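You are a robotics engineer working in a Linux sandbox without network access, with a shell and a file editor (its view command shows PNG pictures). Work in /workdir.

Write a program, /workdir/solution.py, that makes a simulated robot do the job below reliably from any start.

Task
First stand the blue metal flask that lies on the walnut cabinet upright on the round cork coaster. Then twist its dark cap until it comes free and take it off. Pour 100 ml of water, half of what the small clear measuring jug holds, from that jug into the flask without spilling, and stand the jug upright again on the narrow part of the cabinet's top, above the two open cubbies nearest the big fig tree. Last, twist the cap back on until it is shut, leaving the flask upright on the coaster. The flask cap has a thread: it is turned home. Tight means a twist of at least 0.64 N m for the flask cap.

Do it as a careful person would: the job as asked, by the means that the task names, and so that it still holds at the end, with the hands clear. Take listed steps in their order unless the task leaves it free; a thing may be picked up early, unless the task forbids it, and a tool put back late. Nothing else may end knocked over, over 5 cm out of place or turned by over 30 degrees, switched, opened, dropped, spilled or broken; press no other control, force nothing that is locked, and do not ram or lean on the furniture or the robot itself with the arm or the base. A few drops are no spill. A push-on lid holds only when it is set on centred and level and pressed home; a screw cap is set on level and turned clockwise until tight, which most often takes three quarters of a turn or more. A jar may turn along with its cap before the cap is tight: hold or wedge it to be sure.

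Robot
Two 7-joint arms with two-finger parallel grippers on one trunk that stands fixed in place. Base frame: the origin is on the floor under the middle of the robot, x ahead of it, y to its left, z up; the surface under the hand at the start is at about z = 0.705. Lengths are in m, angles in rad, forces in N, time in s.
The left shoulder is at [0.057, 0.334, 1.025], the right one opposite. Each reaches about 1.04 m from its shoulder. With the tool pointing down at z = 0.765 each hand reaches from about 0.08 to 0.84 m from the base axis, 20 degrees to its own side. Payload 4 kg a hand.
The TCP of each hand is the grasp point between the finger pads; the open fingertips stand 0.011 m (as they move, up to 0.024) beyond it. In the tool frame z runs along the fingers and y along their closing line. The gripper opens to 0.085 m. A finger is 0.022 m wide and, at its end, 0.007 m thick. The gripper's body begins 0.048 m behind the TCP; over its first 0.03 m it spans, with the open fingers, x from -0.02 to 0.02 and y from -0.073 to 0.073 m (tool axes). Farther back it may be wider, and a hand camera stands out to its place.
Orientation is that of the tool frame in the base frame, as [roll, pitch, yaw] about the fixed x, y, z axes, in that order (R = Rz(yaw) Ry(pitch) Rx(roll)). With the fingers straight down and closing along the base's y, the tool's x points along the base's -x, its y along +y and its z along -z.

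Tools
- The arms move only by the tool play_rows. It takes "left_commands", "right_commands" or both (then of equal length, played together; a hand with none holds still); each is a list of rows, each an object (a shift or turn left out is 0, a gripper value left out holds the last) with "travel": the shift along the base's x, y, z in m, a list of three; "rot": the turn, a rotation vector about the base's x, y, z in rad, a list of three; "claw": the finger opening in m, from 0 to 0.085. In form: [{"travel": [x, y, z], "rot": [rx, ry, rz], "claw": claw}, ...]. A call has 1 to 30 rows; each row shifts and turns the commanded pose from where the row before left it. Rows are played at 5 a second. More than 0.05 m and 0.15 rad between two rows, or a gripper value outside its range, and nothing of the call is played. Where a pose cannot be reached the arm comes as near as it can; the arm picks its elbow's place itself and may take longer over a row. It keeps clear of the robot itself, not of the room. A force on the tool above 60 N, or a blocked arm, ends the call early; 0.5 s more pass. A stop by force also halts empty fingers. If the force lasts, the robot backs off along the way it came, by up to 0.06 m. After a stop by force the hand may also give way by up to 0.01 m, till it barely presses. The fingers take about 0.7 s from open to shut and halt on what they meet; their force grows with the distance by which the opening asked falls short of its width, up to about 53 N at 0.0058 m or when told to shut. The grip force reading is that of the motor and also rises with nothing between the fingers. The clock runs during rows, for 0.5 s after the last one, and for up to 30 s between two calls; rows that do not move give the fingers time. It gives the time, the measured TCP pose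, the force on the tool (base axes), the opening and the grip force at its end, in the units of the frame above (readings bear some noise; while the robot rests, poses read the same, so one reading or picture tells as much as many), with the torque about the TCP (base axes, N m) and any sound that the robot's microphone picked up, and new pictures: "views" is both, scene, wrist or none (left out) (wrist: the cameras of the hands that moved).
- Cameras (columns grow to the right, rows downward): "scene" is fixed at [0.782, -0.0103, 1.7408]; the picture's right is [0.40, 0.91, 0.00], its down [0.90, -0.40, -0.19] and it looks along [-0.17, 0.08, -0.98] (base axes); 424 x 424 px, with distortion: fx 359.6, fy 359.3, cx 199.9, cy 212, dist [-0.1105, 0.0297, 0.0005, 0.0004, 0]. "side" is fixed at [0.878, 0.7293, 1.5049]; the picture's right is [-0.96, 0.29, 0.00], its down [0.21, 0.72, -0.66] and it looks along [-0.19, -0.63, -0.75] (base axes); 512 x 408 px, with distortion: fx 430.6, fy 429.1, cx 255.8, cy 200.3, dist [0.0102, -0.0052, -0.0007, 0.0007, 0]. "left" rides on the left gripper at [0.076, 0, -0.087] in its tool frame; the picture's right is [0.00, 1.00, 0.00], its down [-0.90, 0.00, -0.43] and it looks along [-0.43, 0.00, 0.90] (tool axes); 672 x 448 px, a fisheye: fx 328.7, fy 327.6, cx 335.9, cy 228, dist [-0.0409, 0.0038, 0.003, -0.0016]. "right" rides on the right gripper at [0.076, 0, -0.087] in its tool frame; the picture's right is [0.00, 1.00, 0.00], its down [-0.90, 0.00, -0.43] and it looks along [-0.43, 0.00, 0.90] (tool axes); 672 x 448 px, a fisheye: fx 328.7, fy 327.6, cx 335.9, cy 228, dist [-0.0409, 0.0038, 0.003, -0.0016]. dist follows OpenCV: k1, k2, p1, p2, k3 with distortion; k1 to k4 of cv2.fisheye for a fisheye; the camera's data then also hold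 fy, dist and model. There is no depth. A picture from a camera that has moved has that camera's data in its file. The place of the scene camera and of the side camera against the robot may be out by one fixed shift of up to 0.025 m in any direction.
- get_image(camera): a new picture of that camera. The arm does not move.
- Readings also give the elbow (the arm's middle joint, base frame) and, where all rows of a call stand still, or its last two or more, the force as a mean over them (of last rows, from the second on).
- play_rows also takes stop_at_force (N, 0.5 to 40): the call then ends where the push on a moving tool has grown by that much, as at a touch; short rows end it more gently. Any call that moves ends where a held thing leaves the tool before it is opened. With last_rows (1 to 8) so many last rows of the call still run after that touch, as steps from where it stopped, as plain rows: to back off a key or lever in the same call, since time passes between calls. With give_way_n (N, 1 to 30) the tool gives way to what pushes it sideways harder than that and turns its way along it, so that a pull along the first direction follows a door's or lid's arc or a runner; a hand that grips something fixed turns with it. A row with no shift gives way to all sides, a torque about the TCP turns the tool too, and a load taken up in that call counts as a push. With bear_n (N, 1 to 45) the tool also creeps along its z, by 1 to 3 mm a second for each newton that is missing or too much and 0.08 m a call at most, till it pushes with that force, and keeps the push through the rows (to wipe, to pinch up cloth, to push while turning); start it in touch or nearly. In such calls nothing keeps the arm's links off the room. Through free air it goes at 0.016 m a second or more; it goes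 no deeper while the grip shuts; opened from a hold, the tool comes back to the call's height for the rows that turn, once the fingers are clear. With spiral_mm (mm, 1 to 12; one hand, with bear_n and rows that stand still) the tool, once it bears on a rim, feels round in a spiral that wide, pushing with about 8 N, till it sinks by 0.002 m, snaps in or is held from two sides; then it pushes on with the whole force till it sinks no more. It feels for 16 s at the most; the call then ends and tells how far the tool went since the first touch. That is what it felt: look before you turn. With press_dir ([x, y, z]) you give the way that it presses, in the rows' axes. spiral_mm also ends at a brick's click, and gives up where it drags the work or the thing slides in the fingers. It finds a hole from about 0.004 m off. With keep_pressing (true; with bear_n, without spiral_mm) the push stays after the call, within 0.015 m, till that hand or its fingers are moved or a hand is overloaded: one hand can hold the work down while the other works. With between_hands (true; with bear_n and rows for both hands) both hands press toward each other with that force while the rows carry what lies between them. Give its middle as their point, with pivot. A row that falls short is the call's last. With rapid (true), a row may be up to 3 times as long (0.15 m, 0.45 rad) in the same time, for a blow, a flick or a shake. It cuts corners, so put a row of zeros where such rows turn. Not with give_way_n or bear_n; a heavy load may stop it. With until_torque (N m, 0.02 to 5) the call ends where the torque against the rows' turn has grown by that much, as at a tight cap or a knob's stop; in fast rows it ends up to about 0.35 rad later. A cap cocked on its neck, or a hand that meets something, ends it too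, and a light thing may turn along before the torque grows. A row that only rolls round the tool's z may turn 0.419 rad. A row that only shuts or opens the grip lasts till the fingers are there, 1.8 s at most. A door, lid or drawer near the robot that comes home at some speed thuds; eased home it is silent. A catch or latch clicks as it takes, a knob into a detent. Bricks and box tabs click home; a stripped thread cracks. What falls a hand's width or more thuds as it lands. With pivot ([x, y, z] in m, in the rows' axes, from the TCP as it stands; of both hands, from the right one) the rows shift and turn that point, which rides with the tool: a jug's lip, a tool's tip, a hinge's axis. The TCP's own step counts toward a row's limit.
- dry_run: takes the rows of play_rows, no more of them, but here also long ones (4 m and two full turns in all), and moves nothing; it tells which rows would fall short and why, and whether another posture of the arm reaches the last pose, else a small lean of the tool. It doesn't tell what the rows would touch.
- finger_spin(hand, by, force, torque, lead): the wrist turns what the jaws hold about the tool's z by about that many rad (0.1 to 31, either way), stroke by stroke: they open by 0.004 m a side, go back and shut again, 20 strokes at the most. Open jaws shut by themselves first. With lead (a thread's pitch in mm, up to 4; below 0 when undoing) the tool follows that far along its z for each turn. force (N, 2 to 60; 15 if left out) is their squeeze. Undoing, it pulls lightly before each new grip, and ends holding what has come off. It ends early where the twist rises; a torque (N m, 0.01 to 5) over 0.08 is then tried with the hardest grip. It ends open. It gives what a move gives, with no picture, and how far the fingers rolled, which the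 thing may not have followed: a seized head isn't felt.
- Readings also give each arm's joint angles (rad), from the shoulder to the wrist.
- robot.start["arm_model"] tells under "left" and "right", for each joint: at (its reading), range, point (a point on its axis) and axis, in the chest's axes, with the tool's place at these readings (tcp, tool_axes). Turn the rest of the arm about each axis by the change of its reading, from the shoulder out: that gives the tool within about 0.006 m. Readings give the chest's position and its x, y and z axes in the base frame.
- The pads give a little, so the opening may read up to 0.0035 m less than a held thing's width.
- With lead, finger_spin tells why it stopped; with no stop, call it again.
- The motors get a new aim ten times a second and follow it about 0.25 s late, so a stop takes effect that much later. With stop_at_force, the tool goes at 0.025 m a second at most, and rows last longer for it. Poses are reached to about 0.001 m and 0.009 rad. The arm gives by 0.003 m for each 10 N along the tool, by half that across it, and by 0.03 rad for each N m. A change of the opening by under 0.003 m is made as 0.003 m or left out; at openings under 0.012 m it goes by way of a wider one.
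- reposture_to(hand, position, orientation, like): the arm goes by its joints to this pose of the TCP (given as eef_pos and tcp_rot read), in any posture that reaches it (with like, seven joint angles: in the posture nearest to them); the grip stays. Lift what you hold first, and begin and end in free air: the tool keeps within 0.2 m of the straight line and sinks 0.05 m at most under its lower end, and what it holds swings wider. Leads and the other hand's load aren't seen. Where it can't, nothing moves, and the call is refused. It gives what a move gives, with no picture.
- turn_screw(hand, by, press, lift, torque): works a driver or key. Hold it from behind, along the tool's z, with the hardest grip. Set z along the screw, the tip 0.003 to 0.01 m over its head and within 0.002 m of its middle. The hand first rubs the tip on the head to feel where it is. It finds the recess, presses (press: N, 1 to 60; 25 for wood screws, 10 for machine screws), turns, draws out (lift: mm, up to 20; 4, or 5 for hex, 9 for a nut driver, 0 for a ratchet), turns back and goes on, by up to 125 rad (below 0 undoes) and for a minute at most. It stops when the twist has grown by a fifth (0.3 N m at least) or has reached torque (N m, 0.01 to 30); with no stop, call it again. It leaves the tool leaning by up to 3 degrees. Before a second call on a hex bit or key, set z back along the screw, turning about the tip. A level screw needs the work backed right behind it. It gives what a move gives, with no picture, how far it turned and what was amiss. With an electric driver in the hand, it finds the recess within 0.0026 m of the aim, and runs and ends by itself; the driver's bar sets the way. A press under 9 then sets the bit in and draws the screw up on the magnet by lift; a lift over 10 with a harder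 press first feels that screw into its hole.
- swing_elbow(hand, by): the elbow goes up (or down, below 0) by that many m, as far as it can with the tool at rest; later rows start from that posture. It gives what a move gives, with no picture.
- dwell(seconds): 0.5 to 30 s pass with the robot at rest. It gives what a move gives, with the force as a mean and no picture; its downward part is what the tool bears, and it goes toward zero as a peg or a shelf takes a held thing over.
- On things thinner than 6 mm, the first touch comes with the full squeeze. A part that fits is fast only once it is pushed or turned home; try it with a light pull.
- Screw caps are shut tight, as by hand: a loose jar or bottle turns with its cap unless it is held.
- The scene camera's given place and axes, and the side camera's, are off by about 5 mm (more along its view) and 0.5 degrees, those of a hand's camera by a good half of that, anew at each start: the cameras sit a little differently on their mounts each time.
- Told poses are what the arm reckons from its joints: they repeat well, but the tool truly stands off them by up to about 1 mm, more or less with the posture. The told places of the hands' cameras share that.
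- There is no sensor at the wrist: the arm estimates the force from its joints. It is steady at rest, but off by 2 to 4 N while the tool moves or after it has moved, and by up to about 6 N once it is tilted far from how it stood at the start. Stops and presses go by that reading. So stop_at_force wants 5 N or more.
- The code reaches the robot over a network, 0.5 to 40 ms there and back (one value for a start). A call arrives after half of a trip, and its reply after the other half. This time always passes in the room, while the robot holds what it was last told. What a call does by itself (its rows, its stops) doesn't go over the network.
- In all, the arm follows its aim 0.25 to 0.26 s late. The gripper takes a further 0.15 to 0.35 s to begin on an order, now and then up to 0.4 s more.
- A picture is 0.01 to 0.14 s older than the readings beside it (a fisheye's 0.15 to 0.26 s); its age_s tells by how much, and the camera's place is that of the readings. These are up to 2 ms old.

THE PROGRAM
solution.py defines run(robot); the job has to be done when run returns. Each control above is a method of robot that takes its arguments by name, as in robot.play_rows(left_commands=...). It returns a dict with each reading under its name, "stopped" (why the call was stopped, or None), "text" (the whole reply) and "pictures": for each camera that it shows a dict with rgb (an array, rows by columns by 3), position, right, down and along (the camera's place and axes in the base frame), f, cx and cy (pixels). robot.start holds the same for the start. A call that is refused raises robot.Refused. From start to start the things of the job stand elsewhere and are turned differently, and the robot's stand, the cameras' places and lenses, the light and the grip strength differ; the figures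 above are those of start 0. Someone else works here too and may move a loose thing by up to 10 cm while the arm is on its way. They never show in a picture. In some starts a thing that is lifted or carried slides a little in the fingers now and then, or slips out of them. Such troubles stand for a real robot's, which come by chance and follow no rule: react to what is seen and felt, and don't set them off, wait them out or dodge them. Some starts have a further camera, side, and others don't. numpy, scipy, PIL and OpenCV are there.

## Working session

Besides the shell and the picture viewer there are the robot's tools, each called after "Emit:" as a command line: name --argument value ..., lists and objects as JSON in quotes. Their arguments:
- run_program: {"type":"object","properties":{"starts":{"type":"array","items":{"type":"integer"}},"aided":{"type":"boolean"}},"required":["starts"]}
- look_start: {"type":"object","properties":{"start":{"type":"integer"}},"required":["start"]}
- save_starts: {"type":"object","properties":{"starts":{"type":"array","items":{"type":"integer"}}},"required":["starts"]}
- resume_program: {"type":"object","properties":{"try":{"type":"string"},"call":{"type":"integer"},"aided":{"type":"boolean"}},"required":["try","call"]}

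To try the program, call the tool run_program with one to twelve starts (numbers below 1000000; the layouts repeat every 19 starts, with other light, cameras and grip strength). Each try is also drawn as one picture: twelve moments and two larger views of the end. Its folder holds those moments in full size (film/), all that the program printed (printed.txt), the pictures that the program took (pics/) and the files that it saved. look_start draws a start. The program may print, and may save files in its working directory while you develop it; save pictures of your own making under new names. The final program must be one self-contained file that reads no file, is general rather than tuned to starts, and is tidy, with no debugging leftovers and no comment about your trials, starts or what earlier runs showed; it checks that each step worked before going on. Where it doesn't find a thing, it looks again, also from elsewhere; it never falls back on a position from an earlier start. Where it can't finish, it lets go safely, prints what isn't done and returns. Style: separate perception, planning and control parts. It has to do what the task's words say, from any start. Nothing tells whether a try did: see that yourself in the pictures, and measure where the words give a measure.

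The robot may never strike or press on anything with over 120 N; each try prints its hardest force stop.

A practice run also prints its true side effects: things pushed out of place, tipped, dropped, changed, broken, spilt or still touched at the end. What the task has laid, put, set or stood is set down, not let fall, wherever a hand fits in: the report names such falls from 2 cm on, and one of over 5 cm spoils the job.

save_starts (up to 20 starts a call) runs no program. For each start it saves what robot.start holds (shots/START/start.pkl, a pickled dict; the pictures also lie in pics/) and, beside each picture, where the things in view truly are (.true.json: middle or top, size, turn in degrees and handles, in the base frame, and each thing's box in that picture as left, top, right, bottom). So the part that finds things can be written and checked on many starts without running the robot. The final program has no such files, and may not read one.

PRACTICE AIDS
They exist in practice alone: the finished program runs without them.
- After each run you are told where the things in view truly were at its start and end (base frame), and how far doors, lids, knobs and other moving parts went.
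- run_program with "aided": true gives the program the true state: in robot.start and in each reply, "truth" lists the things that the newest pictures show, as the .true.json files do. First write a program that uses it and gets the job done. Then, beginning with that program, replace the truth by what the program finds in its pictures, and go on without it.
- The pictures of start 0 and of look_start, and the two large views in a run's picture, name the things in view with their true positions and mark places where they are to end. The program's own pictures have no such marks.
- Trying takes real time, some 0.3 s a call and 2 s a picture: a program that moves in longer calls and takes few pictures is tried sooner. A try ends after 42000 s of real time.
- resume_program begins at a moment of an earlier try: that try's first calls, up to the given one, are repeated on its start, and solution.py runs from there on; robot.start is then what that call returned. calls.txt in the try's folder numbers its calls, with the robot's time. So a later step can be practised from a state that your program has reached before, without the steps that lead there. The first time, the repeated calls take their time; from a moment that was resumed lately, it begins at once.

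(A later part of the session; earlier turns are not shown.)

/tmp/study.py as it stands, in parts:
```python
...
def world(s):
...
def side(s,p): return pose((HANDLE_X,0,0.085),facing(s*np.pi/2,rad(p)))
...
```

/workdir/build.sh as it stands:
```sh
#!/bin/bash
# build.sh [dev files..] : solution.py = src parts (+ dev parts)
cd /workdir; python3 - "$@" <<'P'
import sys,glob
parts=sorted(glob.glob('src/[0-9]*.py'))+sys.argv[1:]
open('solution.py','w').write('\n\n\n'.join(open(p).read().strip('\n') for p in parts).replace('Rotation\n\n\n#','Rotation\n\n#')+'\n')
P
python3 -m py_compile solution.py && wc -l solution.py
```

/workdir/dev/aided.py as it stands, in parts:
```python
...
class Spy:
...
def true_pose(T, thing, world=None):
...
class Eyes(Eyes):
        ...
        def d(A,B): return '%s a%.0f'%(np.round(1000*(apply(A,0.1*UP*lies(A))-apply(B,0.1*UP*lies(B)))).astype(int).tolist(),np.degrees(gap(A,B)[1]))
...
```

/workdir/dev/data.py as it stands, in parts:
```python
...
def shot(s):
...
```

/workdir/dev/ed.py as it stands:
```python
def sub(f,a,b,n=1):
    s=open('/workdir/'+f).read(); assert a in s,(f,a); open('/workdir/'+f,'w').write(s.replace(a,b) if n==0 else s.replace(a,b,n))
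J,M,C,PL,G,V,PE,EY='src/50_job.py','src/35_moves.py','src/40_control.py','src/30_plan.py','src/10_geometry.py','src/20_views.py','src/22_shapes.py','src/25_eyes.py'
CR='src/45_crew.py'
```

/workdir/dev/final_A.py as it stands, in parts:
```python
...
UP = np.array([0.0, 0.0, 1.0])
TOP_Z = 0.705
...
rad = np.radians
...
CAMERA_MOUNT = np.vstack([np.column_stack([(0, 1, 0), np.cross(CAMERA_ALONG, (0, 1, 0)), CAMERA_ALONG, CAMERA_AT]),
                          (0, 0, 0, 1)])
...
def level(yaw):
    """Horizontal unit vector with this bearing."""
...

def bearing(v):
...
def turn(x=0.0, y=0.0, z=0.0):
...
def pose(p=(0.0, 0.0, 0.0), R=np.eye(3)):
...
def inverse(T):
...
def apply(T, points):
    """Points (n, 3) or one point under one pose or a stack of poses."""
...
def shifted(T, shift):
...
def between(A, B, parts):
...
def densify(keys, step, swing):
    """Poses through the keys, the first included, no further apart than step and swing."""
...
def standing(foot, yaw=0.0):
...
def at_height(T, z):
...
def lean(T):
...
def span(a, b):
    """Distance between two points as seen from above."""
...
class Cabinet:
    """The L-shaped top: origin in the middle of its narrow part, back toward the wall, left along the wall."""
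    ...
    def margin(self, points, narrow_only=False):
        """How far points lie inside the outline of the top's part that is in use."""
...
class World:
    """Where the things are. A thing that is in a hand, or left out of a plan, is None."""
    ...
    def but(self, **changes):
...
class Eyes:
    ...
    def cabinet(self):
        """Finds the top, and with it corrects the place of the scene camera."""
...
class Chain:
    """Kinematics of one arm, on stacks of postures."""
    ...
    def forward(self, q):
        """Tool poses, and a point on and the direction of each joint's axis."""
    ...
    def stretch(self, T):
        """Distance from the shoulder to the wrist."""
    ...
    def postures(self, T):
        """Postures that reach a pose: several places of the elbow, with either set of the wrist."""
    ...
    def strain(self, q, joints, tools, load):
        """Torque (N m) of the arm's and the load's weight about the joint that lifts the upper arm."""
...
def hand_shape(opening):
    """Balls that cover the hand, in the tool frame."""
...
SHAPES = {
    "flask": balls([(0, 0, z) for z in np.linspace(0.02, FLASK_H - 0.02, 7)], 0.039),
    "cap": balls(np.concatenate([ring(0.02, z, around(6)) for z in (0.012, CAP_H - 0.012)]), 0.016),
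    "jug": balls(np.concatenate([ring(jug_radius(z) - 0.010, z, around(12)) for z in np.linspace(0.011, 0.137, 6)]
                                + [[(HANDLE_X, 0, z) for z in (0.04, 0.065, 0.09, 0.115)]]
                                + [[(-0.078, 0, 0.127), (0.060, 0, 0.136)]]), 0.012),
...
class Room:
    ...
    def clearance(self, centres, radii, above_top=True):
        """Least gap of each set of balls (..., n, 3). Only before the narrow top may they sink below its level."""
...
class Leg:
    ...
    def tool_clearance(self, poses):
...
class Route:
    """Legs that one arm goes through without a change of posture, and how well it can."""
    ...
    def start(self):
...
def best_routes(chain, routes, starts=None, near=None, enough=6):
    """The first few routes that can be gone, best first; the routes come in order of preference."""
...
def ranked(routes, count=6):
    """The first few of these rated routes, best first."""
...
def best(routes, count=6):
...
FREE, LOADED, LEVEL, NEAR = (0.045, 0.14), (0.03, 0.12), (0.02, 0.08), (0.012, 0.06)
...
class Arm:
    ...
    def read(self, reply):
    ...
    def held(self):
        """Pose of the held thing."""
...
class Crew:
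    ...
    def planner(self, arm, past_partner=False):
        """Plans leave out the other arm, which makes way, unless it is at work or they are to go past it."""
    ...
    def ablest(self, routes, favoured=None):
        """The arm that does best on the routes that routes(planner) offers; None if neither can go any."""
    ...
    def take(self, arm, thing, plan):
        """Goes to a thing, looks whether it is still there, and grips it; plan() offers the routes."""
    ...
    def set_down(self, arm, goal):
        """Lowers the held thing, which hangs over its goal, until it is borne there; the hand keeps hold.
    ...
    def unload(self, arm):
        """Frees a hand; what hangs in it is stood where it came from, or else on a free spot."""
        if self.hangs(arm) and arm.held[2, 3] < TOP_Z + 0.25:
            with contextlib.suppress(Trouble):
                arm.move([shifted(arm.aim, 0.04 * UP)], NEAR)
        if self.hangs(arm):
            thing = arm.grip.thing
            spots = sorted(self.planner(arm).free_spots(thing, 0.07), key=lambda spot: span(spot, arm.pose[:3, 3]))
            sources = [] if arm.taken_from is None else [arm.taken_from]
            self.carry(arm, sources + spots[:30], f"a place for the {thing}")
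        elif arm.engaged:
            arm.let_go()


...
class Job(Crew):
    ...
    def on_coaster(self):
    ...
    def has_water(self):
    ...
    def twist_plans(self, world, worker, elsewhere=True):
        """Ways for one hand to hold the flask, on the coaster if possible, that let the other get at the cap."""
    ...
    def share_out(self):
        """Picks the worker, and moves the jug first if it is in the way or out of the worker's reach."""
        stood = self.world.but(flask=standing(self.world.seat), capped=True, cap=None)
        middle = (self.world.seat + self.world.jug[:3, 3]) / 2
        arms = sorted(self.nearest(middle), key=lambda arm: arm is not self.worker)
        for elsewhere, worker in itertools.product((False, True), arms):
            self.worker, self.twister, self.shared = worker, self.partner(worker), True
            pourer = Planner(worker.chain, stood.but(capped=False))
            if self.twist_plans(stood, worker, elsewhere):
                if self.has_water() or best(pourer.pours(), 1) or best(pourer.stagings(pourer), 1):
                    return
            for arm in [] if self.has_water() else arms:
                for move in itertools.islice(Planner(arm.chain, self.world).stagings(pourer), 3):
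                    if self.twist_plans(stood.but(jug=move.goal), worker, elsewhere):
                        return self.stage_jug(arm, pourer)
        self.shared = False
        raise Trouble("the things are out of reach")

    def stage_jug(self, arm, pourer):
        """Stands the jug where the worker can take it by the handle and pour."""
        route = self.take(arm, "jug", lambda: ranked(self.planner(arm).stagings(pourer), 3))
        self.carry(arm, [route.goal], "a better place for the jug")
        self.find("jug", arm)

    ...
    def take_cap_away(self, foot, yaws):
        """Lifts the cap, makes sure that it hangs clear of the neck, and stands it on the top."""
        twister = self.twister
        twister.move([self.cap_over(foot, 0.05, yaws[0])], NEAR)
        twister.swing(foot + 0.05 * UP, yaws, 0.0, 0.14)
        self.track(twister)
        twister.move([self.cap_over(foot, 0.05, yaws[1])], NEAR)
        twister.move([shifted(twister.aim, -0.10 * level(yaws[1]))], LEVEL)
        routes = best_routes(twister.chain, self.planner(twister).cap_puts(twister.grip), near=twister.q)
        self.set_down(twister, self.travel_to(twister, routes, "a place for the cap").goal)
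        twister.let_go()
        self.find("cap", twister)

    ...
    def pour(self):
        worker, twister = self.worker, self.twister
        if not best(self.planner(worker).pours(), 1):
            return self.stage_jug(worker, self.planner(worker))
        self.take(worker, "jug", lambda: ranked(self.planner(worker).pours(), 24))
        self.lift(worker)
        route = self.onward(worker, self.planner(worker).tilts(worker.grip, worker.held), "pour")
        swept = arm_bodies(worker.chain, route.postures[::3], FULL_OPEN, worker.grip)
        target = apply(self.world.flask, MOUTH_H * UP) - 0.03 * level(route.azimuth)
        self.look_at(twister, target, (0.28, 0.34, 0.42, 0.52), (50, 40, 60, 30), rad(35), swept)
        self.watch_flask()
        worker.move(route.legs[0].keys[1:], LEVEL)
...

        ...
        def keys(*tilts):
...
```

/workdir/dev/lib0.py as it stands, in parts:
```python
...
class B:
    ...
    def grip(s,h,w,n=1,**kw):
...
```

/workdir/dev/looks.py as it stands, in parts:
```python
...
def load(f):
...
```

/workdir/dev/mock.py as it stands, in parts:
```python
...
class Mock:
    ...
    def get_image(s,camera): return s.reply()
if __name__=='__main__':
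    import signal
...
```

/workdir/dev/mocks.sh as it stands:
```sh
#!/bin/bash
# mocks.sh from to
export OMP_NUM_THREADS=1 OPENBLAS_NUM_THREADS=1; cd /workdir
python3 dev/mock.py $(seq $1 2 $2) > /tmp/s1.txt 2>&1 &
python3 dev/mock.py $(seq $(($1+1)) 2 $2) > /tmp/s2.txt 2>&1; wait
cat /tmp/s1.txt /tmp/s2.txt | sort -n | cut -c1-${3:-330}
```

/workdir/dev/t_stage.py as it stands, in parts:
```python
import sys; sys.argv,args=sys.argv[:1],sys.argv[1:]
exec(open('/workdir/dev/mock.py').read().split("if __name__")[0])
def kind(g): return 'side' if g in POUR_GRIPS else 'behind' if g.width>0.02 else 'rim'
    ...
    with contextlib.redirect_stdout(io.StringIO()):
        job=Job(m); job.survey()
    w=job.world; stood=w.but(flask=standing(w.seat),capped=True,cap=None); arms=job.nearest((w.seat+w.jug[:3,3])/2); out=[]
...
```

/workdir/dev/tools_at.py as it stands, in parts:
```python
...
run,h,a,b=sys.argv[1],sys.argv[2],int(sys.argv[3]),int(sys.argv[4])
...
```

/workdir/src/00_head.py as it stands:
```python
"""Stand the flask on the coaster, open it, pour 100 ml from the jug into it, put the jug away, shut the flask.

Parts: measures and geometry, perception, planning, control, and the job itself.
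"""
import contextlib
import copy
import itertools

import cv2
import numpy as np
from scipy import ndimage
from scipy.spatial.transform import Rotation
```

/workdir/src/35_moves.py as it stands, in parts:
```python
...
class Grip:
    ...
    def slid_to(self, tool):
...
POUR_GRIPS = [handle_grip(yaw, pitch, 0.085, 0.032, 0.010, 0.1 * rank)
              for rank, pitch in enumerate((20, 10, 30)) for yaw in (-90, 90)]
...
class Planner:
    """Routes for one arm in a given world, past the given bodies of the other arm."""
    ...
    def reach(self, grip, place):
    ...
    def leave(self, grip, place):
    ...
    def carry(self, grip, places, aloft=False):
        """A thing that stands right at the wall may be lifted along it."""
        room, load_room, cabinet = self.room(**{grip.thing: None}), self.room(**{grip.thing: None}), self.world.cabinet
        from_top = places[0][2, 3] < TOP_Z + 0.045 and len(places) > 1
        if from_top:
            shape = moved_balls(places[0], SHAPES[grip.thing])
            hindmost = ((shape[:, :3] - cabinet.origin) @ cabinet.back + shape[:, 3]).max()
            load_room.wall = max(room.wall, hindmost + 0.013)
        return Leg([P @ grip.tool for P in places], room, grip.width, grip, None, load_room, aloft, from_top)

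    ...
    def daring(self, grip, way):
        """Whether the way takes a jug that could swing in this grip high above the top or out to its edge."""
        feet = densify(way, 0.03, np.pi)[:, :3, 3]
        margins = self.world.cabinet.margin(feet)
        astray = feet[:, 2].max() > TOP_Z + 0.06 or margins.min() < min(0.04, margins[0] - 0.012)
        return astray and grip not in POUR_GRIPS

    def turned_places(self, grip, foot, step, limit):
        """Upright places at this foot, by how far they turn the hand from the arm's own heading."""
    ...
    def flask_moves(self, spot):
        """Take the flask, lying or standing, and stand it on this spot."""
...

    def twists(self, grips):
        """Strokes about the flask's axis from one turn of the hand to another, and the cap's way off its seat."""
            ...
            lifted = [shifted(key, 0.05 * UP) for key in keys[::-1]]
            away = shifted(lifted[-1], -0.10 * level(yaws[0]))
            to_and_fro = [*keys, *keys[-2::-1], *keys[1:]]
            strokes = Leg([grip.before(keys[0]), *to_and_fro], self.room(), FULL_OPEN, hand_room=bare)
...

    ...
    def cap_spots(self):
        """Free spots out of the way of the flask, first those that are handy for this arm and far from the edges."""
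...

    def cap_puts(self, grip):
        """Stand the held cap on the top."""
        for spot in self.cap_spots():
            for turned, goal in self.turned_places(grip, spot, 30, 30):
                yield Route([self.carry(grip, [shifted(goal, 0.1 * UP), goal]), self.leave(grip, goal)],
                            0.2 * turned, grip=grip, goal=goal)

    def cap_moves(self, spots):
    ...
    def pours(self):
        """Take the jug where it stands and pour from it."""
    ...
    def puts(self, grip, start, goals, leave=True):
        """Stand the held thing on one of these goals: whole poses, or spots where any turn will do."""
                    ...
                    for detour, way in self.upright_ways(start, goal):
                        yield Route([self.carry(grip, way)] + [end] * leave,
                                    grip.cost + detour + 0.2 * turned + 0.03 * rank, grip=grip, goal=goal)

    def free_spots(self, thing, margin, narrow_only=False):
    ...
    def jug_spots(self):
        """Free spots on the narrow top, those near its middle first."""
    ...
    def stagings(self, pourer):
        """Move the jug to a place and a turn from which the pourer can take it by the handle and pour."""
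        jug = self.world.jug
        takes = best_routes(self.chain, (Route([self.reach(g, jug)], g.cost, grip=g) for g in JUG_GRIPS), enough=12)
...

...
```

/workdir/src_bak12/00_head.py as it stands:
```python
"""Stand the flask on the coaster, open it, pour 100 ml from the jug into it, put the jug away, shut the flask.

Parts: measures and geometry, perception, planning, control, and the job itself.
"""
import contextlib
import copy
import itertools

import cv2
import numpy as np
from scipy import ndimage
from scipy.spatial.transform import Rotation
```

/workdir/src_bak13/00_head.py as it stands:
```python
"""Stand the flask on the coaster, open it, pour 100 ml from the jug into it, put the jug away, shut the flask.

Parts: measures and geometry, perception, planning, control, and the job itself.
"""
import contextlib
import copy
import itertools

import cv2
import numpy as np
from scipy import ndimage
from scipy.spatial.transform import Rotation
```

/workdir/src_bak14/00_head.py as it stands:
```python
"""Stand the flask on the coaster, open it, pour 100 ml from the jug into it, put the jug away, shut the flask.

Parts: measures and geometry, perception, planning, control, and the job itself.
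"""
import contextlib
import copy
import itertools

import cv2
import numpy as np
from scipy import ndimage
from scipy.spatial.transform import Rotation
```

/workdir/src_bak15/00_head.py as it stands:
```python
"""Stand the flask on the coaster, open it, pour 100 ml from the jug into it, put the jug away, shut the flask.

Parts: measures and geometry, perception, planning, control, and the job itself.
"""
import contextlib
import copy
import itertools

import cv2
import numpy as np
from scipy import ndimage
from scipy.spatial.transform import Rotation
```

```bash
cd /workdir; sed -i 's/job=Job(m); job.survey()/job=Job(Spy(m)); job.survey()/' dev/t_stage.py; export OMP_NUM_THREADS=1 OPENBLAS_NUM_THREADS=1; (timeout 550 python3 dev/t_stage.py 0 1 2 3 4 5 6 7 8 9 > /tmp/a.txt 2>&1 & timeout 550 python3 dev/t_stage.py 10 11 12 13 14 15 16 17 18 > /tmp/b.txt 2>&1; wait); cat /tmp/a.txt /tmp/b.txt
```

```text
0 
  r tw 6.6 pour None | late behind h0.04 n4 6.8 len 0.08 | early r behind h0.04 n4 6.8 len 0.08 tw1 fl1 | early l side h0.04 n4 7.3 len 0.08 tw1 fl1 (10s)
  l tw 6.9 pour None | late rim h0.04 n5 5.5 len 0.42 | early r rim h0.04 n4 7.0 len 0.03 tw1 fl1 | early l side h0.28 n5 6.5 len 0.47 tw1 fl1 (13s)
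1 
  r tw 6.1 pour None | late rim h0.04 n4 6.9 len 0.15 | early r rim h0.04 n4 6.9 len 0.15 tw1 fl1 | early l None (4s)
  l tw 6.6 pour None | late None | early r rim h0.04 n5 6.8 len 0.33 tw1 fl1 | early l None (5s)
2 
  r tw 6.7 pour None | late None | early r side h0.04 n4 7.1 len 0.33 tw1 fl1 | early l None (8s)
  l tw 6.8 pour None | late None | early r side h0.28 n5 6.6 len 0.39 tw1 fl1 | early l None (9s)
3 
  r tw 6.1 pour None | late rim h0.04 n5 5.3 len 0.51 | early r side h0.04 n4 6.5 len 0.47 tw1 fl1 | early l behind h0.04 n4 5.6 len 0.47 tw1 fl1 (19s)
  l tw 6.6 pour None | late behind h0.04 n4 5.8 len 0.31 | early r side h0.28 n5 5.9 len 0.39 tw1 fl1 | early l behind h0.04 n4 5.5 len 0.06 tw1 fl1 (11s)
4 
  r tw 6.0 pour None | late None | early r behind h0.04 n4 6.3 len 0.45 tw1 fl1 | early l behind h0.04 n4 5.3 len 0.45 tw1 fl1 (10s)
  l tw 6.7 pour None | late None | early r behind h0.04 n4 6.2 len 0.39 tw1 fl1 | early l behind h0.04 n4 5.2 len 0.42 tw1 fl1 (9s)
5 
  r tw 6.0 pour 3.5 (2s)
  l tw 6.2 pour 3.6 (2s)
6 
  r tw [] pour 3.3 | late side h0.04 n4 6.8 len 0.23 | early r side h0.04 n4 6.8 len 0.23 tw0 fl0 | early l rim h0.04 n4 5.7 len 0.01 tw0 fl0 (3s)
  l tw 4.5 pour None | late rim h0.04 n4 5.0 len 0.49 | early r side h0.04 n4 6.7 len 0.04 tw0 fl0 | early l rim h0.04 n4 4.9 len 0.04 tw0 fl0 (4s)
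7 
  r tw 6.8 pour None | late rim h0.04 n4 6.3 len 0.22 | early r side h0.04 n4 6.3 len 0.22 tw1 fl1 | early l side h0.04 n4 6.7 len 0.22 tw1 fl1 (14s)
  l tw 6.6 pour None | late None | early r side h0.28 n5 6.3 len 0.50 tw1 fl1 | early l side h0.28 n5 6.7 len 0.50 tw1 fl0 (11s)
8 
  r tw 6.3 pour None | late rim h0.04 n4 4.7 len 0.30 | early r rim h0.04 n4 5.0 len 0.30 tw1 fl1 | early l None (12s)
  l tw 6.5 pour None | late None | early r rim h0.04 n4 5.2 len 0.43 tw1 fl1 | early l None (8s)
9 
  r tw 5.7 pour None | late rim h0.04 n4 5.4 len 0.24 | early r rim h0.04 n4 5.4 len 0.24 tw1 fl1 | early l None (4s)
  l tw 6.3 pour None | late None | early r rim h0.04 n4 6.3 len 0.08 tw1 fl1 | early l None (5s)
10 
  r tw 5.3 pour None | late rim h0.04 n4 4.6 len 0.23 | early r rim h0.04 n4 4.6 len 0.23 tw1 fl1 | early l None (3s)
  l tw 5.5 pour None | late None | early r rim h0.04 n4 5.6 len 0.12 tw1 fl1 | early l None (3s)
11 
  r tw 6.2 pour None | late behind h0.04 n4 6.2 len 0.16 | early r behind h0.04 n4 6.2 len 0.16 tw1 fl1 | early l side h0.04 n4 6.5 len 0.16 tw1 fl1 (10s)
  l tw 6.1 pour 3.7 (1s)
12 
  l tw [] pour 3.0 | late rim h0.04 n4 6.2 len 0.38 | early l rim h0.04 n4 6.8 len 0.09 tw0 fl1 | early r None (4s)
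  r tw [] pour None | late None | early l None | early r None (21s)
13 
  r tw 6.2 pour None | late rim h0.04 n4 6.8 len 0.15 | early r rim h0.04 n4 6.8 len 0.15 tw1 fl1 | early l None (9s)
  l tw 6.6 pour None | late None | early r rim h0.04 n4 6.7 len 0.25 tw1 fl1 | early l None (11s)
14 
  r tw 6.8 pour None | late rim h0.04 n4 6.8 len 0.18 | early r rim h0.04 n4 6.8 len 0.18 tw1 fl1 | early l None (10s)
  l tw 6.7 pour None | late None | early r rim h0.04 n5 6.9 len 0.41 tw1 fl1 | early l None (10s)
15 
  r tw 6.5 pour None | late rim h0.04 n4 5.4 len 0.36 | early r side h0.04 n4 6.4 len 0.36 tw1 fl1 | early l None (12s)
  l tw 6.8 pour None | late None | early r side h0.04 n4 7.6 len 0.26 tw1 fl1 | early l None (10s)
16 
  r tw 6.6 pour 3.8 (4s)
  l tw 6.8 pour 3.3 (3s)
17 
  r tw 6.6 pour None | late behind h0.04 n4 6.6 len 0.16 | early r behind h0.04 n4 6.6 len 0.16 tw1 fl1 | early l behind h0.04 n4 6.5 len 0.16 tw1 fl1 (11s)
  l tw 6.5 pour None | late behind h0.04 n4 6.7 len 0.06 | early r behind h0.04 n4 7.3 len 0.16 tw1 fl1 | early l behind h0.04 n4 6.7 len 0.16 tw1 fl1 (9s)
18 
  r tw 6.4 pour 3.9 (4s)
  l tw 6.7 pour None | late None | early r side h0.28 n5 6.5 len 0.52 tw1 fl1 | early l None (7s)
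```

```bash
cd /workdir; python3 - <<'P'
import sys; sys.path.insert(0,'dev')
from ed import *
sub(M,'''        feet = densify(way, 0.03, np.pi)[:, :3, 3]
        margins = self.world.cabinet.margin(feet)
        astray = feet[:, 2].max() > TOP_Z + 0.06 or margins.min() < min(0.04, margins[0] - 0.012)
        return astray and grip not in POUR_GRIPS
''','''        if grip.thing != "jug" or grip.unslid in POUR_GRIPS:
            return False
        feet = densify(way, 0.03, np.pi)[:, :3, 3]
        margins = self.world.cabinet.margin(feet)
        return feet[:, 2].max() > TOP_Z + 0.06 or margins.min() < min(0.04, margins[0] - 0.012)
''')
sub(M,'''                        yield Route([self.carry(grip, way)] + [end] * leave,
                                    grip.cost + detour + 0.2 * turned + 0.03 * rank, grip=grip, goal=goal)
''','''                        cost = grip.cost + detour + 0.2 * turned + 0.03 * rank + 3 * self.daring(grip, way)
                        yield Route([self.carry(grip, way)] + [end] * leave, cost, grip=grip, goal=goal)
''')
sub(M,'''        """Move the jug to a place and a turn from which the pourer can take it by the handle and pour."""
''','''        """Move the jug to a place and a turn from which the pourer can take it and pour; daring ways come last."""
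''')
sub(M,'''            away = shifted(lifted[-1], -0.10 * level(yaws[0]))
''','''            away = shifted(lifted[-1], self.aside(flask[:3, 3], yaws[0]))
''')
sub(M,'''    def twists(self, grips):''','''    def aside(self, foot, yaw):
        """A shift off the flask that keeps over the top: back toward the hand, or else out to the arm's own side."""
        shifts = [-0.10 * level(yaw + self.chain.inward * angle) for angle in rad([0, 30, 60, 90])]
        return max(shifts, key=lambda shift: min(self.world.cabinet.margin(foot + shift), 0.08))

    def twists(self, grips):''')
sub(M,'''    def cap_puts(self, grip):
        """Stand the held cap on the top."""
        for spot in self.cap_spots():
            for turned, goal in self.turned_places(grip, spot, 30, 30):
                yield Route([self.carry(grip, [shifted(goal, 0.1 * UP), goal]), self.leave(grip, goal)],
                            0.2 * turned, grip=grip, goal=goal)
''','''    def cap_puts(self, grip, start):
        """Stand the cap that hangs over the flask on the top; it comes down as soon as there is room, and goes low."""
        for spot in self.cap_spots():
            distance = span(spot, start[:3, 3])
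            for (turned, goal), out in itertools.product(self.turned_places(grip, spot, 30, 30), (0.13, 0.18, 1.0)):
                high = at_height(between(start, goal, [min(out / distance, 1)])[0], start[2, 3])
                way = [high, at_height(high, TOP_Z + 0.04), at_height(goal, TOP_Z + 0.04), goal]
                cost = 0.2 * turned + 5 * min(out, distance) - 8 * min(self.world.cabinet.margin(high[:3, 3]), 0.12)
                yield Route([self.carry(grip, way), self.leave(grip, goal)], cost, grip=grip, goal=goal)
''')
sub(J,'''        twister.move([shifted(twister.aim, -0.10 * level(yaws[1]))], LEVEL)
        routes = best_routes(twister.chain, self.planner(twister).cap_puts(twister.grip), near=twister.q)
        self.set_down(twister, self.travel_to(twister, routes, "a place for the cap").goal)
''','''        puts = self.planner(twister).cap_puts(twister.grip, twister.held)
        route = self.travel_to(twister, best_routes(twister.chain, puts, near=twister.q, enough=12), "put the cap down")
        twister.move(route.legs[0].keys[1:-1], LEVEL)
        self.set_down(twister, route.goal)
''')
sub(J,'''        """Picks the worker, and moves the jug first if it is in the way or out of the worker's reach."""''',
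'''        """Picks the worker, and moves the jug first if it is in the way or the worker cannot pour from it there."""''')
sub(J,'''            if self.twist_plans(stood, worker, elsewhere):
                if self.has_water() or best(pourer.pours(), 1) or best(pourer.stagings(pourer), 1):
                    return
            for arm in [] if self.has_water() else arms:
                for move in itertools.islice(Planner(arm.chain, self.world).stagings(pourer), 3):
                    if self.twist_plans(stood.but(jug=move.goal), worker, elsewhere):
                        return self.stage_jug(arm, pourer)
''','''            has_room = self.twist_plans(stood, worker, elsewhere)
            if has_room and (self.has_water() or best(pourer.pours(), 1)):
                return
            can_wait = has_room and best(pourer.stagings(pourer), 1)

            def stagings(planner):
                return [move for move in itertools.islice(planner.stagings(pourer), 3)
                        if self.twist_plans(stood.but(jug=move.goal), worker, elsewhere)
                        and not (can_wait and self.bars_flask(move.goal))]
            if not self.has_water() and (arm := self.ablest(stagings)):
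                return self.stage_jug(arm, stagings)
            if can_wait:
                return
''')
sub(J,'''    def stage_jug(self, arm, pourer):
        """Stands the jug where the worker can take it by the handle and pour."""
        route = self.take(arm, "jug", lambda: ranked(self.planner(arm).stagings(pourer), 3))
''','''    def bars_flask(self, jug):
        """Whether, with the jug in this place, no hand could bring the flask straight onto the coaster."""
        moves = (Planner(arm.chain, self.world.but(jug=jug)).flask_moves(self.world.seat) for arm in self.arms.values())
        return not self.on_coaster() and not best(itertools.chain(*moves), 1)

    def stage_jug(self, arm, stagings):
        """Stands the jug where the worker can take it by the handle and pour; stagings(planner) offers the routes."""
        route = self.take(arm, "jug", lambda: ranked(stagings(self.planner(arm)), 3))
''')
sub(J,"return self.stage_jug(worker, self.planner(worker))","return self.stage_jug(worker, lambda planner: planner.stagings(planner))")
sub(CR,'''sorted(self.planner(arm).free_spots(thing, 0.07), key=lambda spot: span(spot, arm.pose[:3, 3]))''','''sorted(self.planner(arm).free_spots(thing, 0.085), key=lambda spot: span(spot, arm.held[:3, 3]))''')
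P
cat > dev/x_info.py <<'P'
def _kind(g): return 'side' if g.unslid in POUR_GRIPS else 'behind' if g.width>0.02 else 'rim'
class Job(Job):
    def onward(s,arm,routes,what,*a,**k):
        r=super().onward(arm,routes,what,*a,**k)
        if arm.grip.thing=='jug' and what!='pour':
            F=np.array([(K@inverse(arm.grip.tool))[:3,3] for K in r.legs[0].keys]); print('J',arm.hand[0],_kind(arm.grip),'h%.2f'%(F[:,2].max()-TOP_Z),'%.1f'%r.score)
        return r
    def travel_to(s,arm,routes,what):
        a=arm.grip and arm.held[:3,3]; n=s.eyes.robot.n; r=super().travel_to(arm,routes,what)
        if arm.grip and arm.grip.thing=='cap':
            p=arm.held[:3,3]; print('C out%.2f m%.2f n%d'%(span(p,s.world.flask[:3,3]),s.world.cabinet.margin(p),s.eyes.robot.n-n))
        return r
P
awk 'length>120{print FILENAME": "FNR}' src/*.py; EXTRA=dev/x_info.py LIMIT=250 timeout 570 dev/mocks.sh 0 18
```

```text
0  jug 0.05 -0.15 sim 366 real 63 repo 12 meaN shaN star oper pour shur Nonr  ['J l side h0.04 3.7', 'C out0.13 m0.09 n1', 'J r side h0.11 3.7', 'C out0.10 m0.11 n1']
1  jug -0.10 0.05 sim 412 real 33 repo 11 meaN shaN star oper pour shur Nonr  ['J r rim h0.04 3.1', 'C out0.13 m0.13 n1', 'J r side h0.11 3.2', 'C out0.10 m0.09 n2']
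2  jug 0.00 0.00 sim 391 real 45 repo 13 meaN shaN star oper pour shur Nonr  ['J r side h0.04 3.8', 'C out0.13 m0.09 n1', 'J r side h0.11 2.5', 'C out0.10 m0.09 n3']
3  jug 0.00 -0.05 sim 464 real 67 repo 10 meaN shaN star oper pour shur Nonr  ['J r side h0.04 2.9', 'C out0.13 m0.10 n1', 'J r side h0.11 3.4', 'C out0.10 m0.10 n2']
4  jug -0.05 0.00 sim 410 real 49 repo 11 meaN shaN star oper pour shur Nonr  ['J r behind h0.04 2.7', 'C out0.13 m0.13 n1', 'J r side h0.28 3.1', 'C out0.10 m0.13 n3']
5  jug -0.05 0.05 sim 342 real 17 repo 7 meaN shaN star oper pour shur Nonr  ['C out0.13 m0.17 n1', 'J r side h0.11 3.7', 'C out0.10 m0.12 n2']
6  jug 0.00 0.10 sim 541 real 24 repo 8 meaN shaN stal stal opel poul poul shul Nonl  ['C out0.41 m0.17 n2', 'J l rim h0.04 2.6', 'J l side h0.11 3.7', 'C out0.10 m0.15 n1']
7  jug -0.05 0.00 sim 387 real 63 repo 15 meaN shaN star oper pour shur Nonr  ['J l side h0.04 3.4', 'C out0.13 m0.10 n1', 'J r side h0.11 3.8', 'C out0.10 m0.13 n3']
8  jug -0.10 0.00 sim 401 real 76 repo 12 meaN shaN star oper pour shur Nonr  ['J r rim h0.04 2.1', 'C out0.13 m0.13 n1', 'J r side h0.28 3.1', 'C out0.10 m0.11 n2']
9  jug -0.05 0.05 sim 472 real 26 repo 13 meaN shaN star oper pour shur Nonr  ['J r rim h0.04 2.8', 'C out0.13 m0.17 n1', 'J r side h0.11 3.5', 'C out0.10 m0.16 n3']
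10  jug -0.05 0.05 sim 507 real 22 repo 13 meaN shaN star oper pour shur Nonr  ['J r rim h0.04 2.5', 'C out0.13 m0.15 n2', 'J r side h0.11 3.6', 'C out0.10 m0.17 n1']
11  jug -0.10 0.05 sim 364 real 42 repo 11 meaN shaN star oper pour shur Nonr  ['J l side h0.04 3.7', 'C out0.13 m0.18 n1', 'J r side h0.11 3.4', 'C out0.10 m0.17 n4']
12  jug 0.00 0.10 sim 455 real 57 repo 11 meaN shaN stal opel poul shul Nonl  ['C out0.13 m0.12 n1', 'J l side h0.11 3.9', 'C out0.10 m0.12 n3']
13  jug 0.05 -0.20 sim 339 real 37 repo 8 meaN shaN star oper pour shur Nonr  ['J r rim h0.04 3.1', 'C out0.13 m0.12 n1', 'J r side h0.11 3.8', 'C out0.10 m0.13 n1']
14  jug 0.05 -0.15 sim 345 real 48 repo 10 meaN shaN star oper pour shur Nonr  ['J r rim h0.04 3.1', 'C out0.13 m0.10 n1', 'J r side h0.11 3.6', 'C out0.10 m0.13 n2']
15  jug -0.10 -0.10 sim 377 real 55 repo 13 meaN shaN star oper pour shur Nonr  ['J r side h0.04 3.2', 'C out0.13 m0.08 n1', 'J r side h0.28 2.6', 'C out0.10 m0.09 n3']
16  jug 0.05 -0.15 sim 313 real 26 repo 7 meaN shaN star oper pour shur Nonr  ['C out0.13 m0.09 n1', 'J r side h0.11 3.6', 'C out0.10 m0.09 n1']
17  jug -0.10 0.05 sim 402 real 43 repo 18 meaN shaN star oper pour shur Nonr  ['J r behind h0.04 3.3', 'C out0.13 m0.17 n1', 'J r side h0.11 3.2', 'C out0.10 m0.16 n4']
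18  jug 0.05 -0.20 sim 320 real 21 repo 7 meaN shaN star oper pour shur Nonr  ['C out0.13 m0.11 n1', 'J r side h0.11 3.7', 'C out0.10 m0.09 n1']
```

```bash
cd /workdir; ls runs/026* | head -30; d=$(ls -d runs/026*/*1017* 2>/dev/null); echo $d; ls $d | head; cat $d/printed.txt; head -5 $d/calls.txt | cut -c1-300; cat dev/tools_at.py
```

```text
runs/026_start1007:
calls.txt
film
film.png
pics
printed.txt
solution.py

runs/026_start1008:
calls.txt
film
film.png
pics
printed.txt
solution.py

runs/026_start1009:
calls.txt
film
film.png
pics
printed.txt
solution.py

runs/026_start1010:
calls.txt
film
film.png
pics
printed.txt

__pycache__
build.sh
crop.py
dev
lst.py
mont.py
pics
runs
shots
"""tool poses at a run's pictures: tools_at.py run hand from to"""
import json,glob,sys
exec(open('/workdir/src/00_head.py').read()); exec(open('/workdir/src/10_geometry.py').read())
run,h,a,b=sys.argv[1],sys.argv[2],int(sys.argv[3]),int(sys.argv[4])
for f in sorted(glob.glob(run+'/pics/*_%s.json'%h)):
    k=int(f.split('/')[-1].split('_')[0])
    if a<=k<=b:
        p=json.load(open(f)); T=pose(p['position'],Rotation.from_matrix(np.array([p['right'],p['down'],p['along']]).T).as_matrix())@inverse(CAMERA_MOUNT)
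        print(k,T[:3,3].round(3),'yaw %.0f pitch %.0f'%(np.degrees(bearing(T[:3,2])),-np.degrees(np.arcsin(T[2,2]))),'x',T[:3,0].round(2))cat: /printed.txt: No such file or directory
head: cannot open '/calls.txt' for reading: No such file or directory
```

```bash
cd /workdir; d=runs/026_start1017; cat $d/printed.txt; wc -l $d/calls.txt; grep -n "" $d/calls.txt | sed -n '215,275p' | cut -c1-200; ls $d/pics | tail -60 | tr '\n' ' '
```

```text
Trouble: the right hand finds no way to the narrow top.
403 runs/026_start1017/calls.txt
215:215 359.6 s get_image
216:216 359.6 s get_image
217:217 362.2 s play_rows
218:218 367.1 s play_rows
219:219 370.1 s dwell
220:220 375.2 s play_rows
221:221 376.2 s dwell
222:222 376.2 s get_image
223:223 376.3 s get_image
224:224 380.4 s play_rows
225:225 381.4 s dwell
226:226 381.4 s get_image
227:227 381.4 s get_image
228:228 386.2 s play_rows
229:229 387.2 s dwell
230:230 387.2 s get_image
231:231 387.2 s get_image
232:232 392.0 s play_rows
233:233 395.3 s play_rows
234:234 396.3 s dwell
235:235 396.3 s get_image
236:236 396.3 s get_image
237:237 400.4 s play_rows
238:238 402.9 s play_rows
239:239 405.5 s play_rows
240:240 407.5 s play_rows
241:241 408.5 s dwell
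242:242 408.5 s get_image
243:243 408.7 s get_image
244:244 411.7 s play_rows
245:245 413.4 s play_rows
246:246 414.4 s dwell
247:247 414.4 s get_image
248:248 417.1 s play_rows
249:249 418.1 s dwell
250:250 418.1 s get_image
251:251 419.1 s get_image
252:252 422.4 s play_rows
253:253 423.4 s dwell
254:254 423.4 s get_image
255:255 423.5 s get_image
256:256 428.4 s play_rows
257:257 429.4 s dwell
258:258 429.4 s get_image
259:259 432.6 s play_rows
260:260 434.7 s play_rows
261:261 436.2 s play_rows
262:262 437.1 s play_rows
263:263 438.1 s dwell
264:264 438.1 s get_image
265:265 438.1 s get_image
266:266 448.0 s play_rows
267:267 449.0 s dwell
268:268 449.1 s get_image
269:269 449.1 s get_image
270:270 452.3 s play_rows
271:271 455.6 s play_rows
272:272 456.6 s dwell
273:273 456.6 s get_image
274:274 456.6 s get_image
275:275 459.9 s play_rows
262_right.json 262_right.png 266_left.json 266_left.png 267_right.json 267_right.png 271_left.json 271_left.png 272_right.json 272_right.png 279_left.json 279_left.png 280_scene.json 280_scene.png 284_right.json 284_right.png 287_left.json 287_left.png 288_right.json 288_right.png 291_left.json 291_left.png 292_scene.json 292_scene.png 295_right.json 295_right.png 301_left.json 301_left.png 302_right.json 302_right.png 306_left.json 306_left.png 307_right.json 307_right.png 311_left.json 311_left.png 312_right.json 312_right.png 316_right.json 316_right.png 319_left.json 319_left.png 323_left.json 323_left.png 324_scene.json 324_scene.png 329_right.json 329_right.png 334_left.json 334_left.png 340_left.json 340_left.png 347_left.json 347_left.png 351_left.json 351_left.png 446_right.json 446_right.png 447_scene.json 447_scene.png 
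```

```bash
cd /workdir; cat > dev/t_away.py <<'P'
import sys; sys.argv,args=sys.argv[:1],sys.argv[1:]
exec(open('/workdir/dev/mock.py').read().split("if __name__")[0])
class Stop(BaseException): pass
class Job(Job):
    def put_jug_away(s,arm): raise Stop
for k in map(int,args):
    m=Mock(k%19,np.random.default_rng(k) if k>=19 else None)
    with contextlib.redirect_stdout(io.StringIO()):
        job=Job(Spy(m))
        try: job.run()
        except Stop: pass
    arm=job.worker; T=arm.pose; print(k,T[:3,3].round(3),'yaw %.0f pitch %.0f'%(np.degrees(bearing(T[:3,2])),-np.degrees(np.arcsin(T[2,2]))),arm.q.round(2))
    tools,joints,_=arm.chain.forward(arm.q[None]); print(' strain',arm.chain.strain(arm.q[None],joints,tools,arm.grip),'spare',arm.chain.upper+arm.chain.fore-arm.chain.stretch(T))
    g0=arm.grip; rnd=np.random.default_rng(0)
    for i in range(8):
        held=T@inverse(g0.tool); c=pose(T[:3,3],held[:3,:3]); d=pose(rnd.normal(0,0.002,3),turn(0,rad(rnd.uniform(0,5)),rad(rnd.normal(0,2)))) if i else np.eye(4)
        seen=c@d@inverse(c)@held; arm.grip=g0.slid_to(inverse(seen)@T); p=job.planner(arm)
        rs=best_routes(arm.chain,p.puts(arm.grip,arm.held,p.jug_spots()),arm.q,enough=20)
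        print('  ',len(rs),[round(r.score,1) for r in rs[:3]],'gap %.3f'%p.carry(arm.grip,[arm.held]).tool_clearance(T[None]))
P
export OMP_NUM_THREADS=1; timeout 500 python3 dev/t_away.py 10 9; python3 dev/tools_at.py runs/026_start1017 right 170 262; python3 dev/tools_at.py runs/026_start1017 left 170 262
```

```text
10 [ 0.933 -0.243  0.899] yaw -4 pitch 10 [-0.24  1.38 -0.94  1.3  -0.23 -0.96  1.  ]
 strain [30.62425213] spare 0.15165673173223337
   20 [np.float64(3.6), np.float64(3.6), np.float64(3.5)] gap 0.042
   20 [np.float64(3.6), np.float64(3.5), np.float64(3.5)] gap 0.040
   20 [np.float64(3.6), np.float64(3.5), np.float64(3.5)] gap 0.041
   20 [np.float64(3.5), np.float64(3.5), np.float64(3.5)] gap 0.039
   20 [np.float64(3.6), np.float64(3.6), np.float64(3.6)] gap 0.045
   20 [np.float64(3.6), np.float64(3.6), np.float64(3.6)] gap 0.048
   20 [np.float64(3.6), np.float64(3.5), np.float64(3.5)] gap 0.041
   20 [np.float64(3.6), np.float64(3.6), np.float64(3.5)] gap 0.043
9 [ 0.938 -0.275  0.899] yaw 7 pitch 10 [-0.32  1.29 -0.73  1.32  0.07 -0.68  0.63]
 strain [30.52308953] spare 0.1544015502164876
   20 [np.float64(3.5), np.float64(3.4), np.float64(3.3)] gap 0.055
   20 [np.float64(3.5), np.float64(3.4), np.float64(3.3)] gap 0.053
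   20 [np.float64(3.5), np.float64(3.4), np.float64(3.3)] gap 0.053
   20 [np.float64(3.5), np.float64(3.5), np.float64(3.3)] gap 0.051
   20 [np.float64(3.5), np.float64(3.4), np.float64(3.3)] gap 0.056
   20 [np.float64(3.5), np.float64(3.3), np.float64(3.3)] gap 0.051
   20 [np.float64(3.5), np.float64(3.4), np.float64(3.3)] gap 0.050
   20 [np.float64(3.5), np.float64(3.5), np.float64(3.3)] gap 0.052
198 [ 0.857 -0.008  0.792] yaw 5 pitch 12 x [0.21 0.02 0.98]
205 [ 0.857 -0.237  0.909] yaw -11 pitch 60 x [ 0.8  -0.32  0.5 ]
212 [ 0.852 -0.235  0.869] yaw -11 pitch 60 x [ 0.8  -0.33  0.5 ]
216 [ 0.654 -0.315  0.888] yaw -94 pitch 61 x [-0.22 -0.85  0.48]
222 [ 0.655 -0.316  0.839] yaw -93 pitch 60 x [-0.21 -0.84  0.5 ]
226 [ 0.655 -0.316  0.905] yaw -93 pitch 60 x [-0.21 -0.84  0.5 ]
231 [ 0.66  -0.462  0.807] yaw 27 pitch 10 x [0.17 0.05 0.98]
238 [ 0.742 -0.418  0.821] yaw 26 pitch 10 x [0.17 0.04 0.98]
246 [ 0.981 -0.239  0.9  ] yaw 8 pitch 12 x [ 0.21 -0.01  0.98]
250 [ 0.967 -0.149  1.036] yaw -0 pitch 6 x [0.06 0.8  0.6 ]
258 [ 0.984 -0.238  0.899] yaw 8 pitch 11 x [ 0.2  -0.    0.98]
262 [ 0.984 -0.238  0.939] yaw 8 pitch 11 x [ 0.2  -0.    0.98]
178 [0.957 0.002 0.963] yaw -33 pitch 35 x [ 0.48 -0.31  0.82]
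184 [0.81  0.317 0.831] yaw -1 pitch 35 x [ 0.58 -0.01  0.82]
188 [0.81  0.317 0.73 ] yaw -1 pitch 35 x [ 0.57 -0.01  0.82]
193 [0.727 0.319 0.785] yaw -1 pitch 35 x [ 0.58 -0.01  0.82]
211 [0.837 0.255 0.977] yaw -65 pitch 23 x [ 0.17 -0.35  0.92]
215 [0.837 0.255 0.977] yaw -65 pitch 23 x [ 0.17 -0.35  0.92]
221 [0.837 0.255 0.977] yaw -65 pitch 23 x [ 0.17 -0.35  0.92]
237 [0.837 0.255 0.977] yaw -65 pitch 23 x [ 0.17 -0.35  0.92]
242 [0.862 0.114 1.066] yaw -57 pitch 25 x [ 0.23 -0.35  0.91]
245 [0.862 0.114 1.066] yaw -57 pitch 25 x [ 0.23 -0.35  0.91]
249 [0.862 0.114 1.067] yaw -57 pitch 25 x [ 0.23 -0.35  0.91]
257 [0.862 0.114 1.067] yaw -57 pitch 25 x [ 0.23 -0.35  0.91]
261 [0.862 0.114 1.067] yaw -57 pitch 25 x [ 0.23 -0.35  0.91]
```

Emit:
save_starts --starts '[1017]'

```text
shots/1017: start.pkl, pics/000_scene.true.json, pics/000_right.true.json, pics/000_left.true.json, pics/000_side.true.json
```

```bash
cd /workdir; cat dev/data.py
```

```text
import pickle, json, glob, numpy as np
def shot(s):
    d=pickle.load(open(f'/workdir/shots/{s}/start.pkl','rb')); T={}
    for f in glob.glob(f'/workdir/shots/{s}/pics/*.true.json'):
        for t in json.load(open(f))['things']: T[t['name']]=t
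    F=T['vacuum flask']; yaw=np.radians(F['yaw']-96); u=np.array([np.cos(yaw),np.sin(yaw),0]); v=np.array([-u[1],u[0],0])
    o=np.array(F['centre'])+0.047*u-0.0135*v; o[2]=0.705
    T.setdefault('narrow walnut top',dict(name='narrow walnut top',top=o.tolist(),yaw=np.degrees(yaw)-90))
    a=np.radians(F['yaw']+90); T.setdefault('flask cap',dict(name='flask cap',centre=(np.array(F['centre'])+0.0995*np.array([np.cos(a),np.sin(a),0])).tolist(),yaw=F['yaw'],tilt=90))
    return d,T,o,u,v
```

```bash
cd /workdir; cat > dev/t_1017.py <<'P'
import sys,json; sys.argv=sys.argv[:1]
exec(open('/workdir/dev/mock.py').read().split("if __name__")[0])
d,T,o,u,v=shot(1017); w=World(Cabinet(standing(o,bearing(u)))); w.coaster=true_pose(T,'coaster'); w.flask=standing(w.seat); w.capped=False; w.cap=standing([0.81,0.317,TOP_Z])
print(o,u,w.seat)
ch=Chain(d,'right')
for k in (246,258,262):
    p=json.load(open('runs/026_start1017/pics/%d_right.json'%k)); P=pose(p['position'],Rotation.from_matrix(np.array([p['right'],p['down'],p['along']]).T).as_matrix())@inverse(CAMERA_MOUNT)
    for g in POUR_GRIPS:
        held=P@inverse(g.tool)
        if lean(held)<0.1 and held[1,0]>0.5:
            pl=Planner(ch,w); leg=pl.carry(g,[held]); q=ch.postures(P); tools,joints,_=ch.forward(q)
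            print(k,held[:3,3].round(3),'lean %.1f'%np.degrees(lean(held)),'hand %.3f'%leg.hand_room.clearance(apply(P,hand_shape(0.01)[:,:3]),hand_shape(0.01)[:,3]),'all %.3f'%leg.tool_clearance(P[None]),'wall %.3f'%(0.188-((apply(held,SHAPES['jug'][:,:3])-o)@u+0.012).max()),ch.strain(q,joints,tools,g).round(1))
P
OMP_NUM_THREADS=1 python3 dev/t_1017.py
```

```text
[0.86   0.1185 0.705 ] [1. 0. 0.] [ 0.957 -0.002  0.711]
246 [ 0.971 -0.145  0.813] lean 2.0 hand 0.039 all 0.013 wall 0.013 [33.5 33.5 33.1 33.2 33.2 32.3 32.3 32.3 31.6 31.6 31.4 31.4]
258 [ 0.975 -0.144  0.812] lean 1.2 hand 0.036 all 0.011 wall 0.011 [33.7 33.7 33.2 33.3 33.3 32.4 32.4 32.4 31.7 31.7 31.5 31.5]
262 [ 0.975 -0.144  0.852] lean 1.2 hand 0.036 all 0.011 wall 0.011 [33.5 33.5 33.  33.1 33.1 32.2 32.2 32.2 32.2 31.7 31.7 31.4 31.4]
```

```bash
cd /workdir; python3 - <<'P'
import sys; sys.path.insert(0,'dev')
from ed import *
sub(M,'''        from_top = places[0][2, 3] < TOP_Z + 0.045 and len(places) > 1
        if from_top:
''','''        escape = len(places) > 1 and not aloft
        if escape and places[0][2, 3] < TOP_Z + 0.045:
''')
sub(M,"load_room, aloft, from_top)","load_room, aloft, escape)")
P
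cat >> dev/x_info.py <<'P'
_carry=Mock.carry if 'Mock' in globals() else None
P
EXTRA=dev/x_info.py LIMIT=200 timeout 575 dev/mocks.sh 19 36 260
```

```text
19  jug -0.05 0.05 sim 338 real 23 repo 12 meaN shaN star oper pour shur Nonr  ['C out0.13 m0.15 n1', 'J r side h0.11 3.9', 'C out0.10 m0.11 n2']
20  jug -0.10 -0.05 sim 443 real 47 repo 8 meaN shaN star oper pour shur Nonr  ['J r behind h0.04 2.2', 'C out0.13 m0.09 n1', 'J r side h0.28 3.0', 'C out0.10 m0.12 n2']
21  jug -0.00 0.10 sim 495 real 22 repo 8 meaN shaN stal opel poul shul Nonl  ['J r side h0.04 3.8', 'C out0.41 m0.17 n1', 'J l side h0.11 3.7', 'C out0.10 m0.14 n2']
22  jug -0.05 0.05 sim 443 real 15 repo 13 meaN shaN star oper pour shur Nonr  ['C out0.13 m0.14 n1', 'J r side h0.11 2.7', 'C out0.10 m0.16 n2']
23  jug -0.05 0.05 sim 357 real 15 repo 10 meaN shaN star oper pour shur Nonr  ['C out0.18 m0.18 n1', 'J r side h0.11 3.4', 'C out0.10 m0.16 n3']
24  jug -0.10 0.05 sim 398 real 27 repo 14 meaN shaN star oper pour shur Nonr  ['J l rim h0.04 3.2', 'C out0.18 m0.16 n1', 'J r side h0.11 3.4', 'C out0.10 m0.12 n1']
25  jug 0.00 0.05 sim 409 real 70 repo 12 meaN shaN shar star oper pour shur Nonr  ['Trouble: the right hand finds no way to a better place for the jug.', 'J r side h0.07 2.7', 'J r side h0.04 3.0', 'C out0.13 m0.12 n1', 'J r side h0.11 2.8', 'C out0.10 m0.11 
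26  jug -0.10 0.00 sim 368 real 41 repo 11 meaN shaN star oper pour shur Nonr  ['J r rim h0.04 1.8', 'C out0.13 m0.12 n1', 'J r side h0.28 3.0', 'C out0.10 m0.08 n3']
27  jug -0.10 0.20 sim 353 real 24 repo 11 meaN shaN star oper pour shur Nonr  ['C out0.13 m0.15 n1', 'J r side h0.11 3.6', 'C out0.10 m0.13 n5']
28  jug 0.00 0.05 sim 498 real 25 repo 11 meaN shaN star oper pour shur Nonr  ['J r rim h0.04 1.9', 'C out0.13 m0.16 n2', 'J r side h0.11 3.4', 'C out0.10 m0.18 n1']
29  jug -0.05 -0.05 sim 395 real 63 repo 11 meaN shaN star oper pour shur Nonr  ['J r rim h0.04 3.1', 'C out0.13 m0.09 n1', 'J r side h0.11 3.8', 'C out0.10 m0.11 n2']
30  jug -0.05 0.05 sim 405 real 30 repo 14 meaN shaN star oper pour shur Nonr  ['J l side h0.04 3.9', 'C out0.13 m0.15 n1', 'J r side h0.11 3.5', 'C out0.10 m0.17 n2']
31  jug 0.00 0.10 sim 436 real 73 repo 17 meaN shaN stal opel poul shul Nonl  ['C out0.11 m0.10 n2', 'J l side h0.11 3.9', 'C out0.10 m0.12 n4']
32  jug -0.10 0.05 sim 349 real 17 repo 8 meaN shaN star oper pour shur Nonr  ['C out0.18 m0.17 n1', 'J r side h0.11 3.4', 'C out0.10 m0.14 n2']
33  jug -0.05 0.05 sim 404 real 46 repo 12 meaN shaN star oper pour shur Nonr  ['J r behind h0.04 3.2', 'C out0.18 m0.15 n2', 'J r side h0.11 3.2', 'C out0.10 m0.09 n3']
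34  jug -0.05 0.05 sim 504 real 26 repo 10 meaN shaN star oper pour shur Nonr  ['J r rim h0.04 2.8', 'C out0.13 m0.15 n2', 'J r side h0.11 3.5', 'C out0.10 m0.18 n1']
35  jug -0.10 0.20 sim 429 real 64 repo 14 meaN shaN star oper pour shur Nonr  ['J r rim h0.04 3.1', 'C out0.13 m0.09 n1', 'J r side h0.11 3.2', 'C out0.10 m0.10 n3']
36  jug 0.05 -0.15 sim 384 real 104 repo 13 meaN shaN star oper pour shur Nonr  ['J r side h0.04 3.9', 'C out0.13 m0.11 n1', 'J r side h0.28 2.8', 'C out0.10 m0.12 n3']
```

```bash
cd /workdir; awk 'length>120{print FILENAME": "FNR}' src/*.py; ./build.sh dev/aided.py
```

```text
2602 solution.py
```

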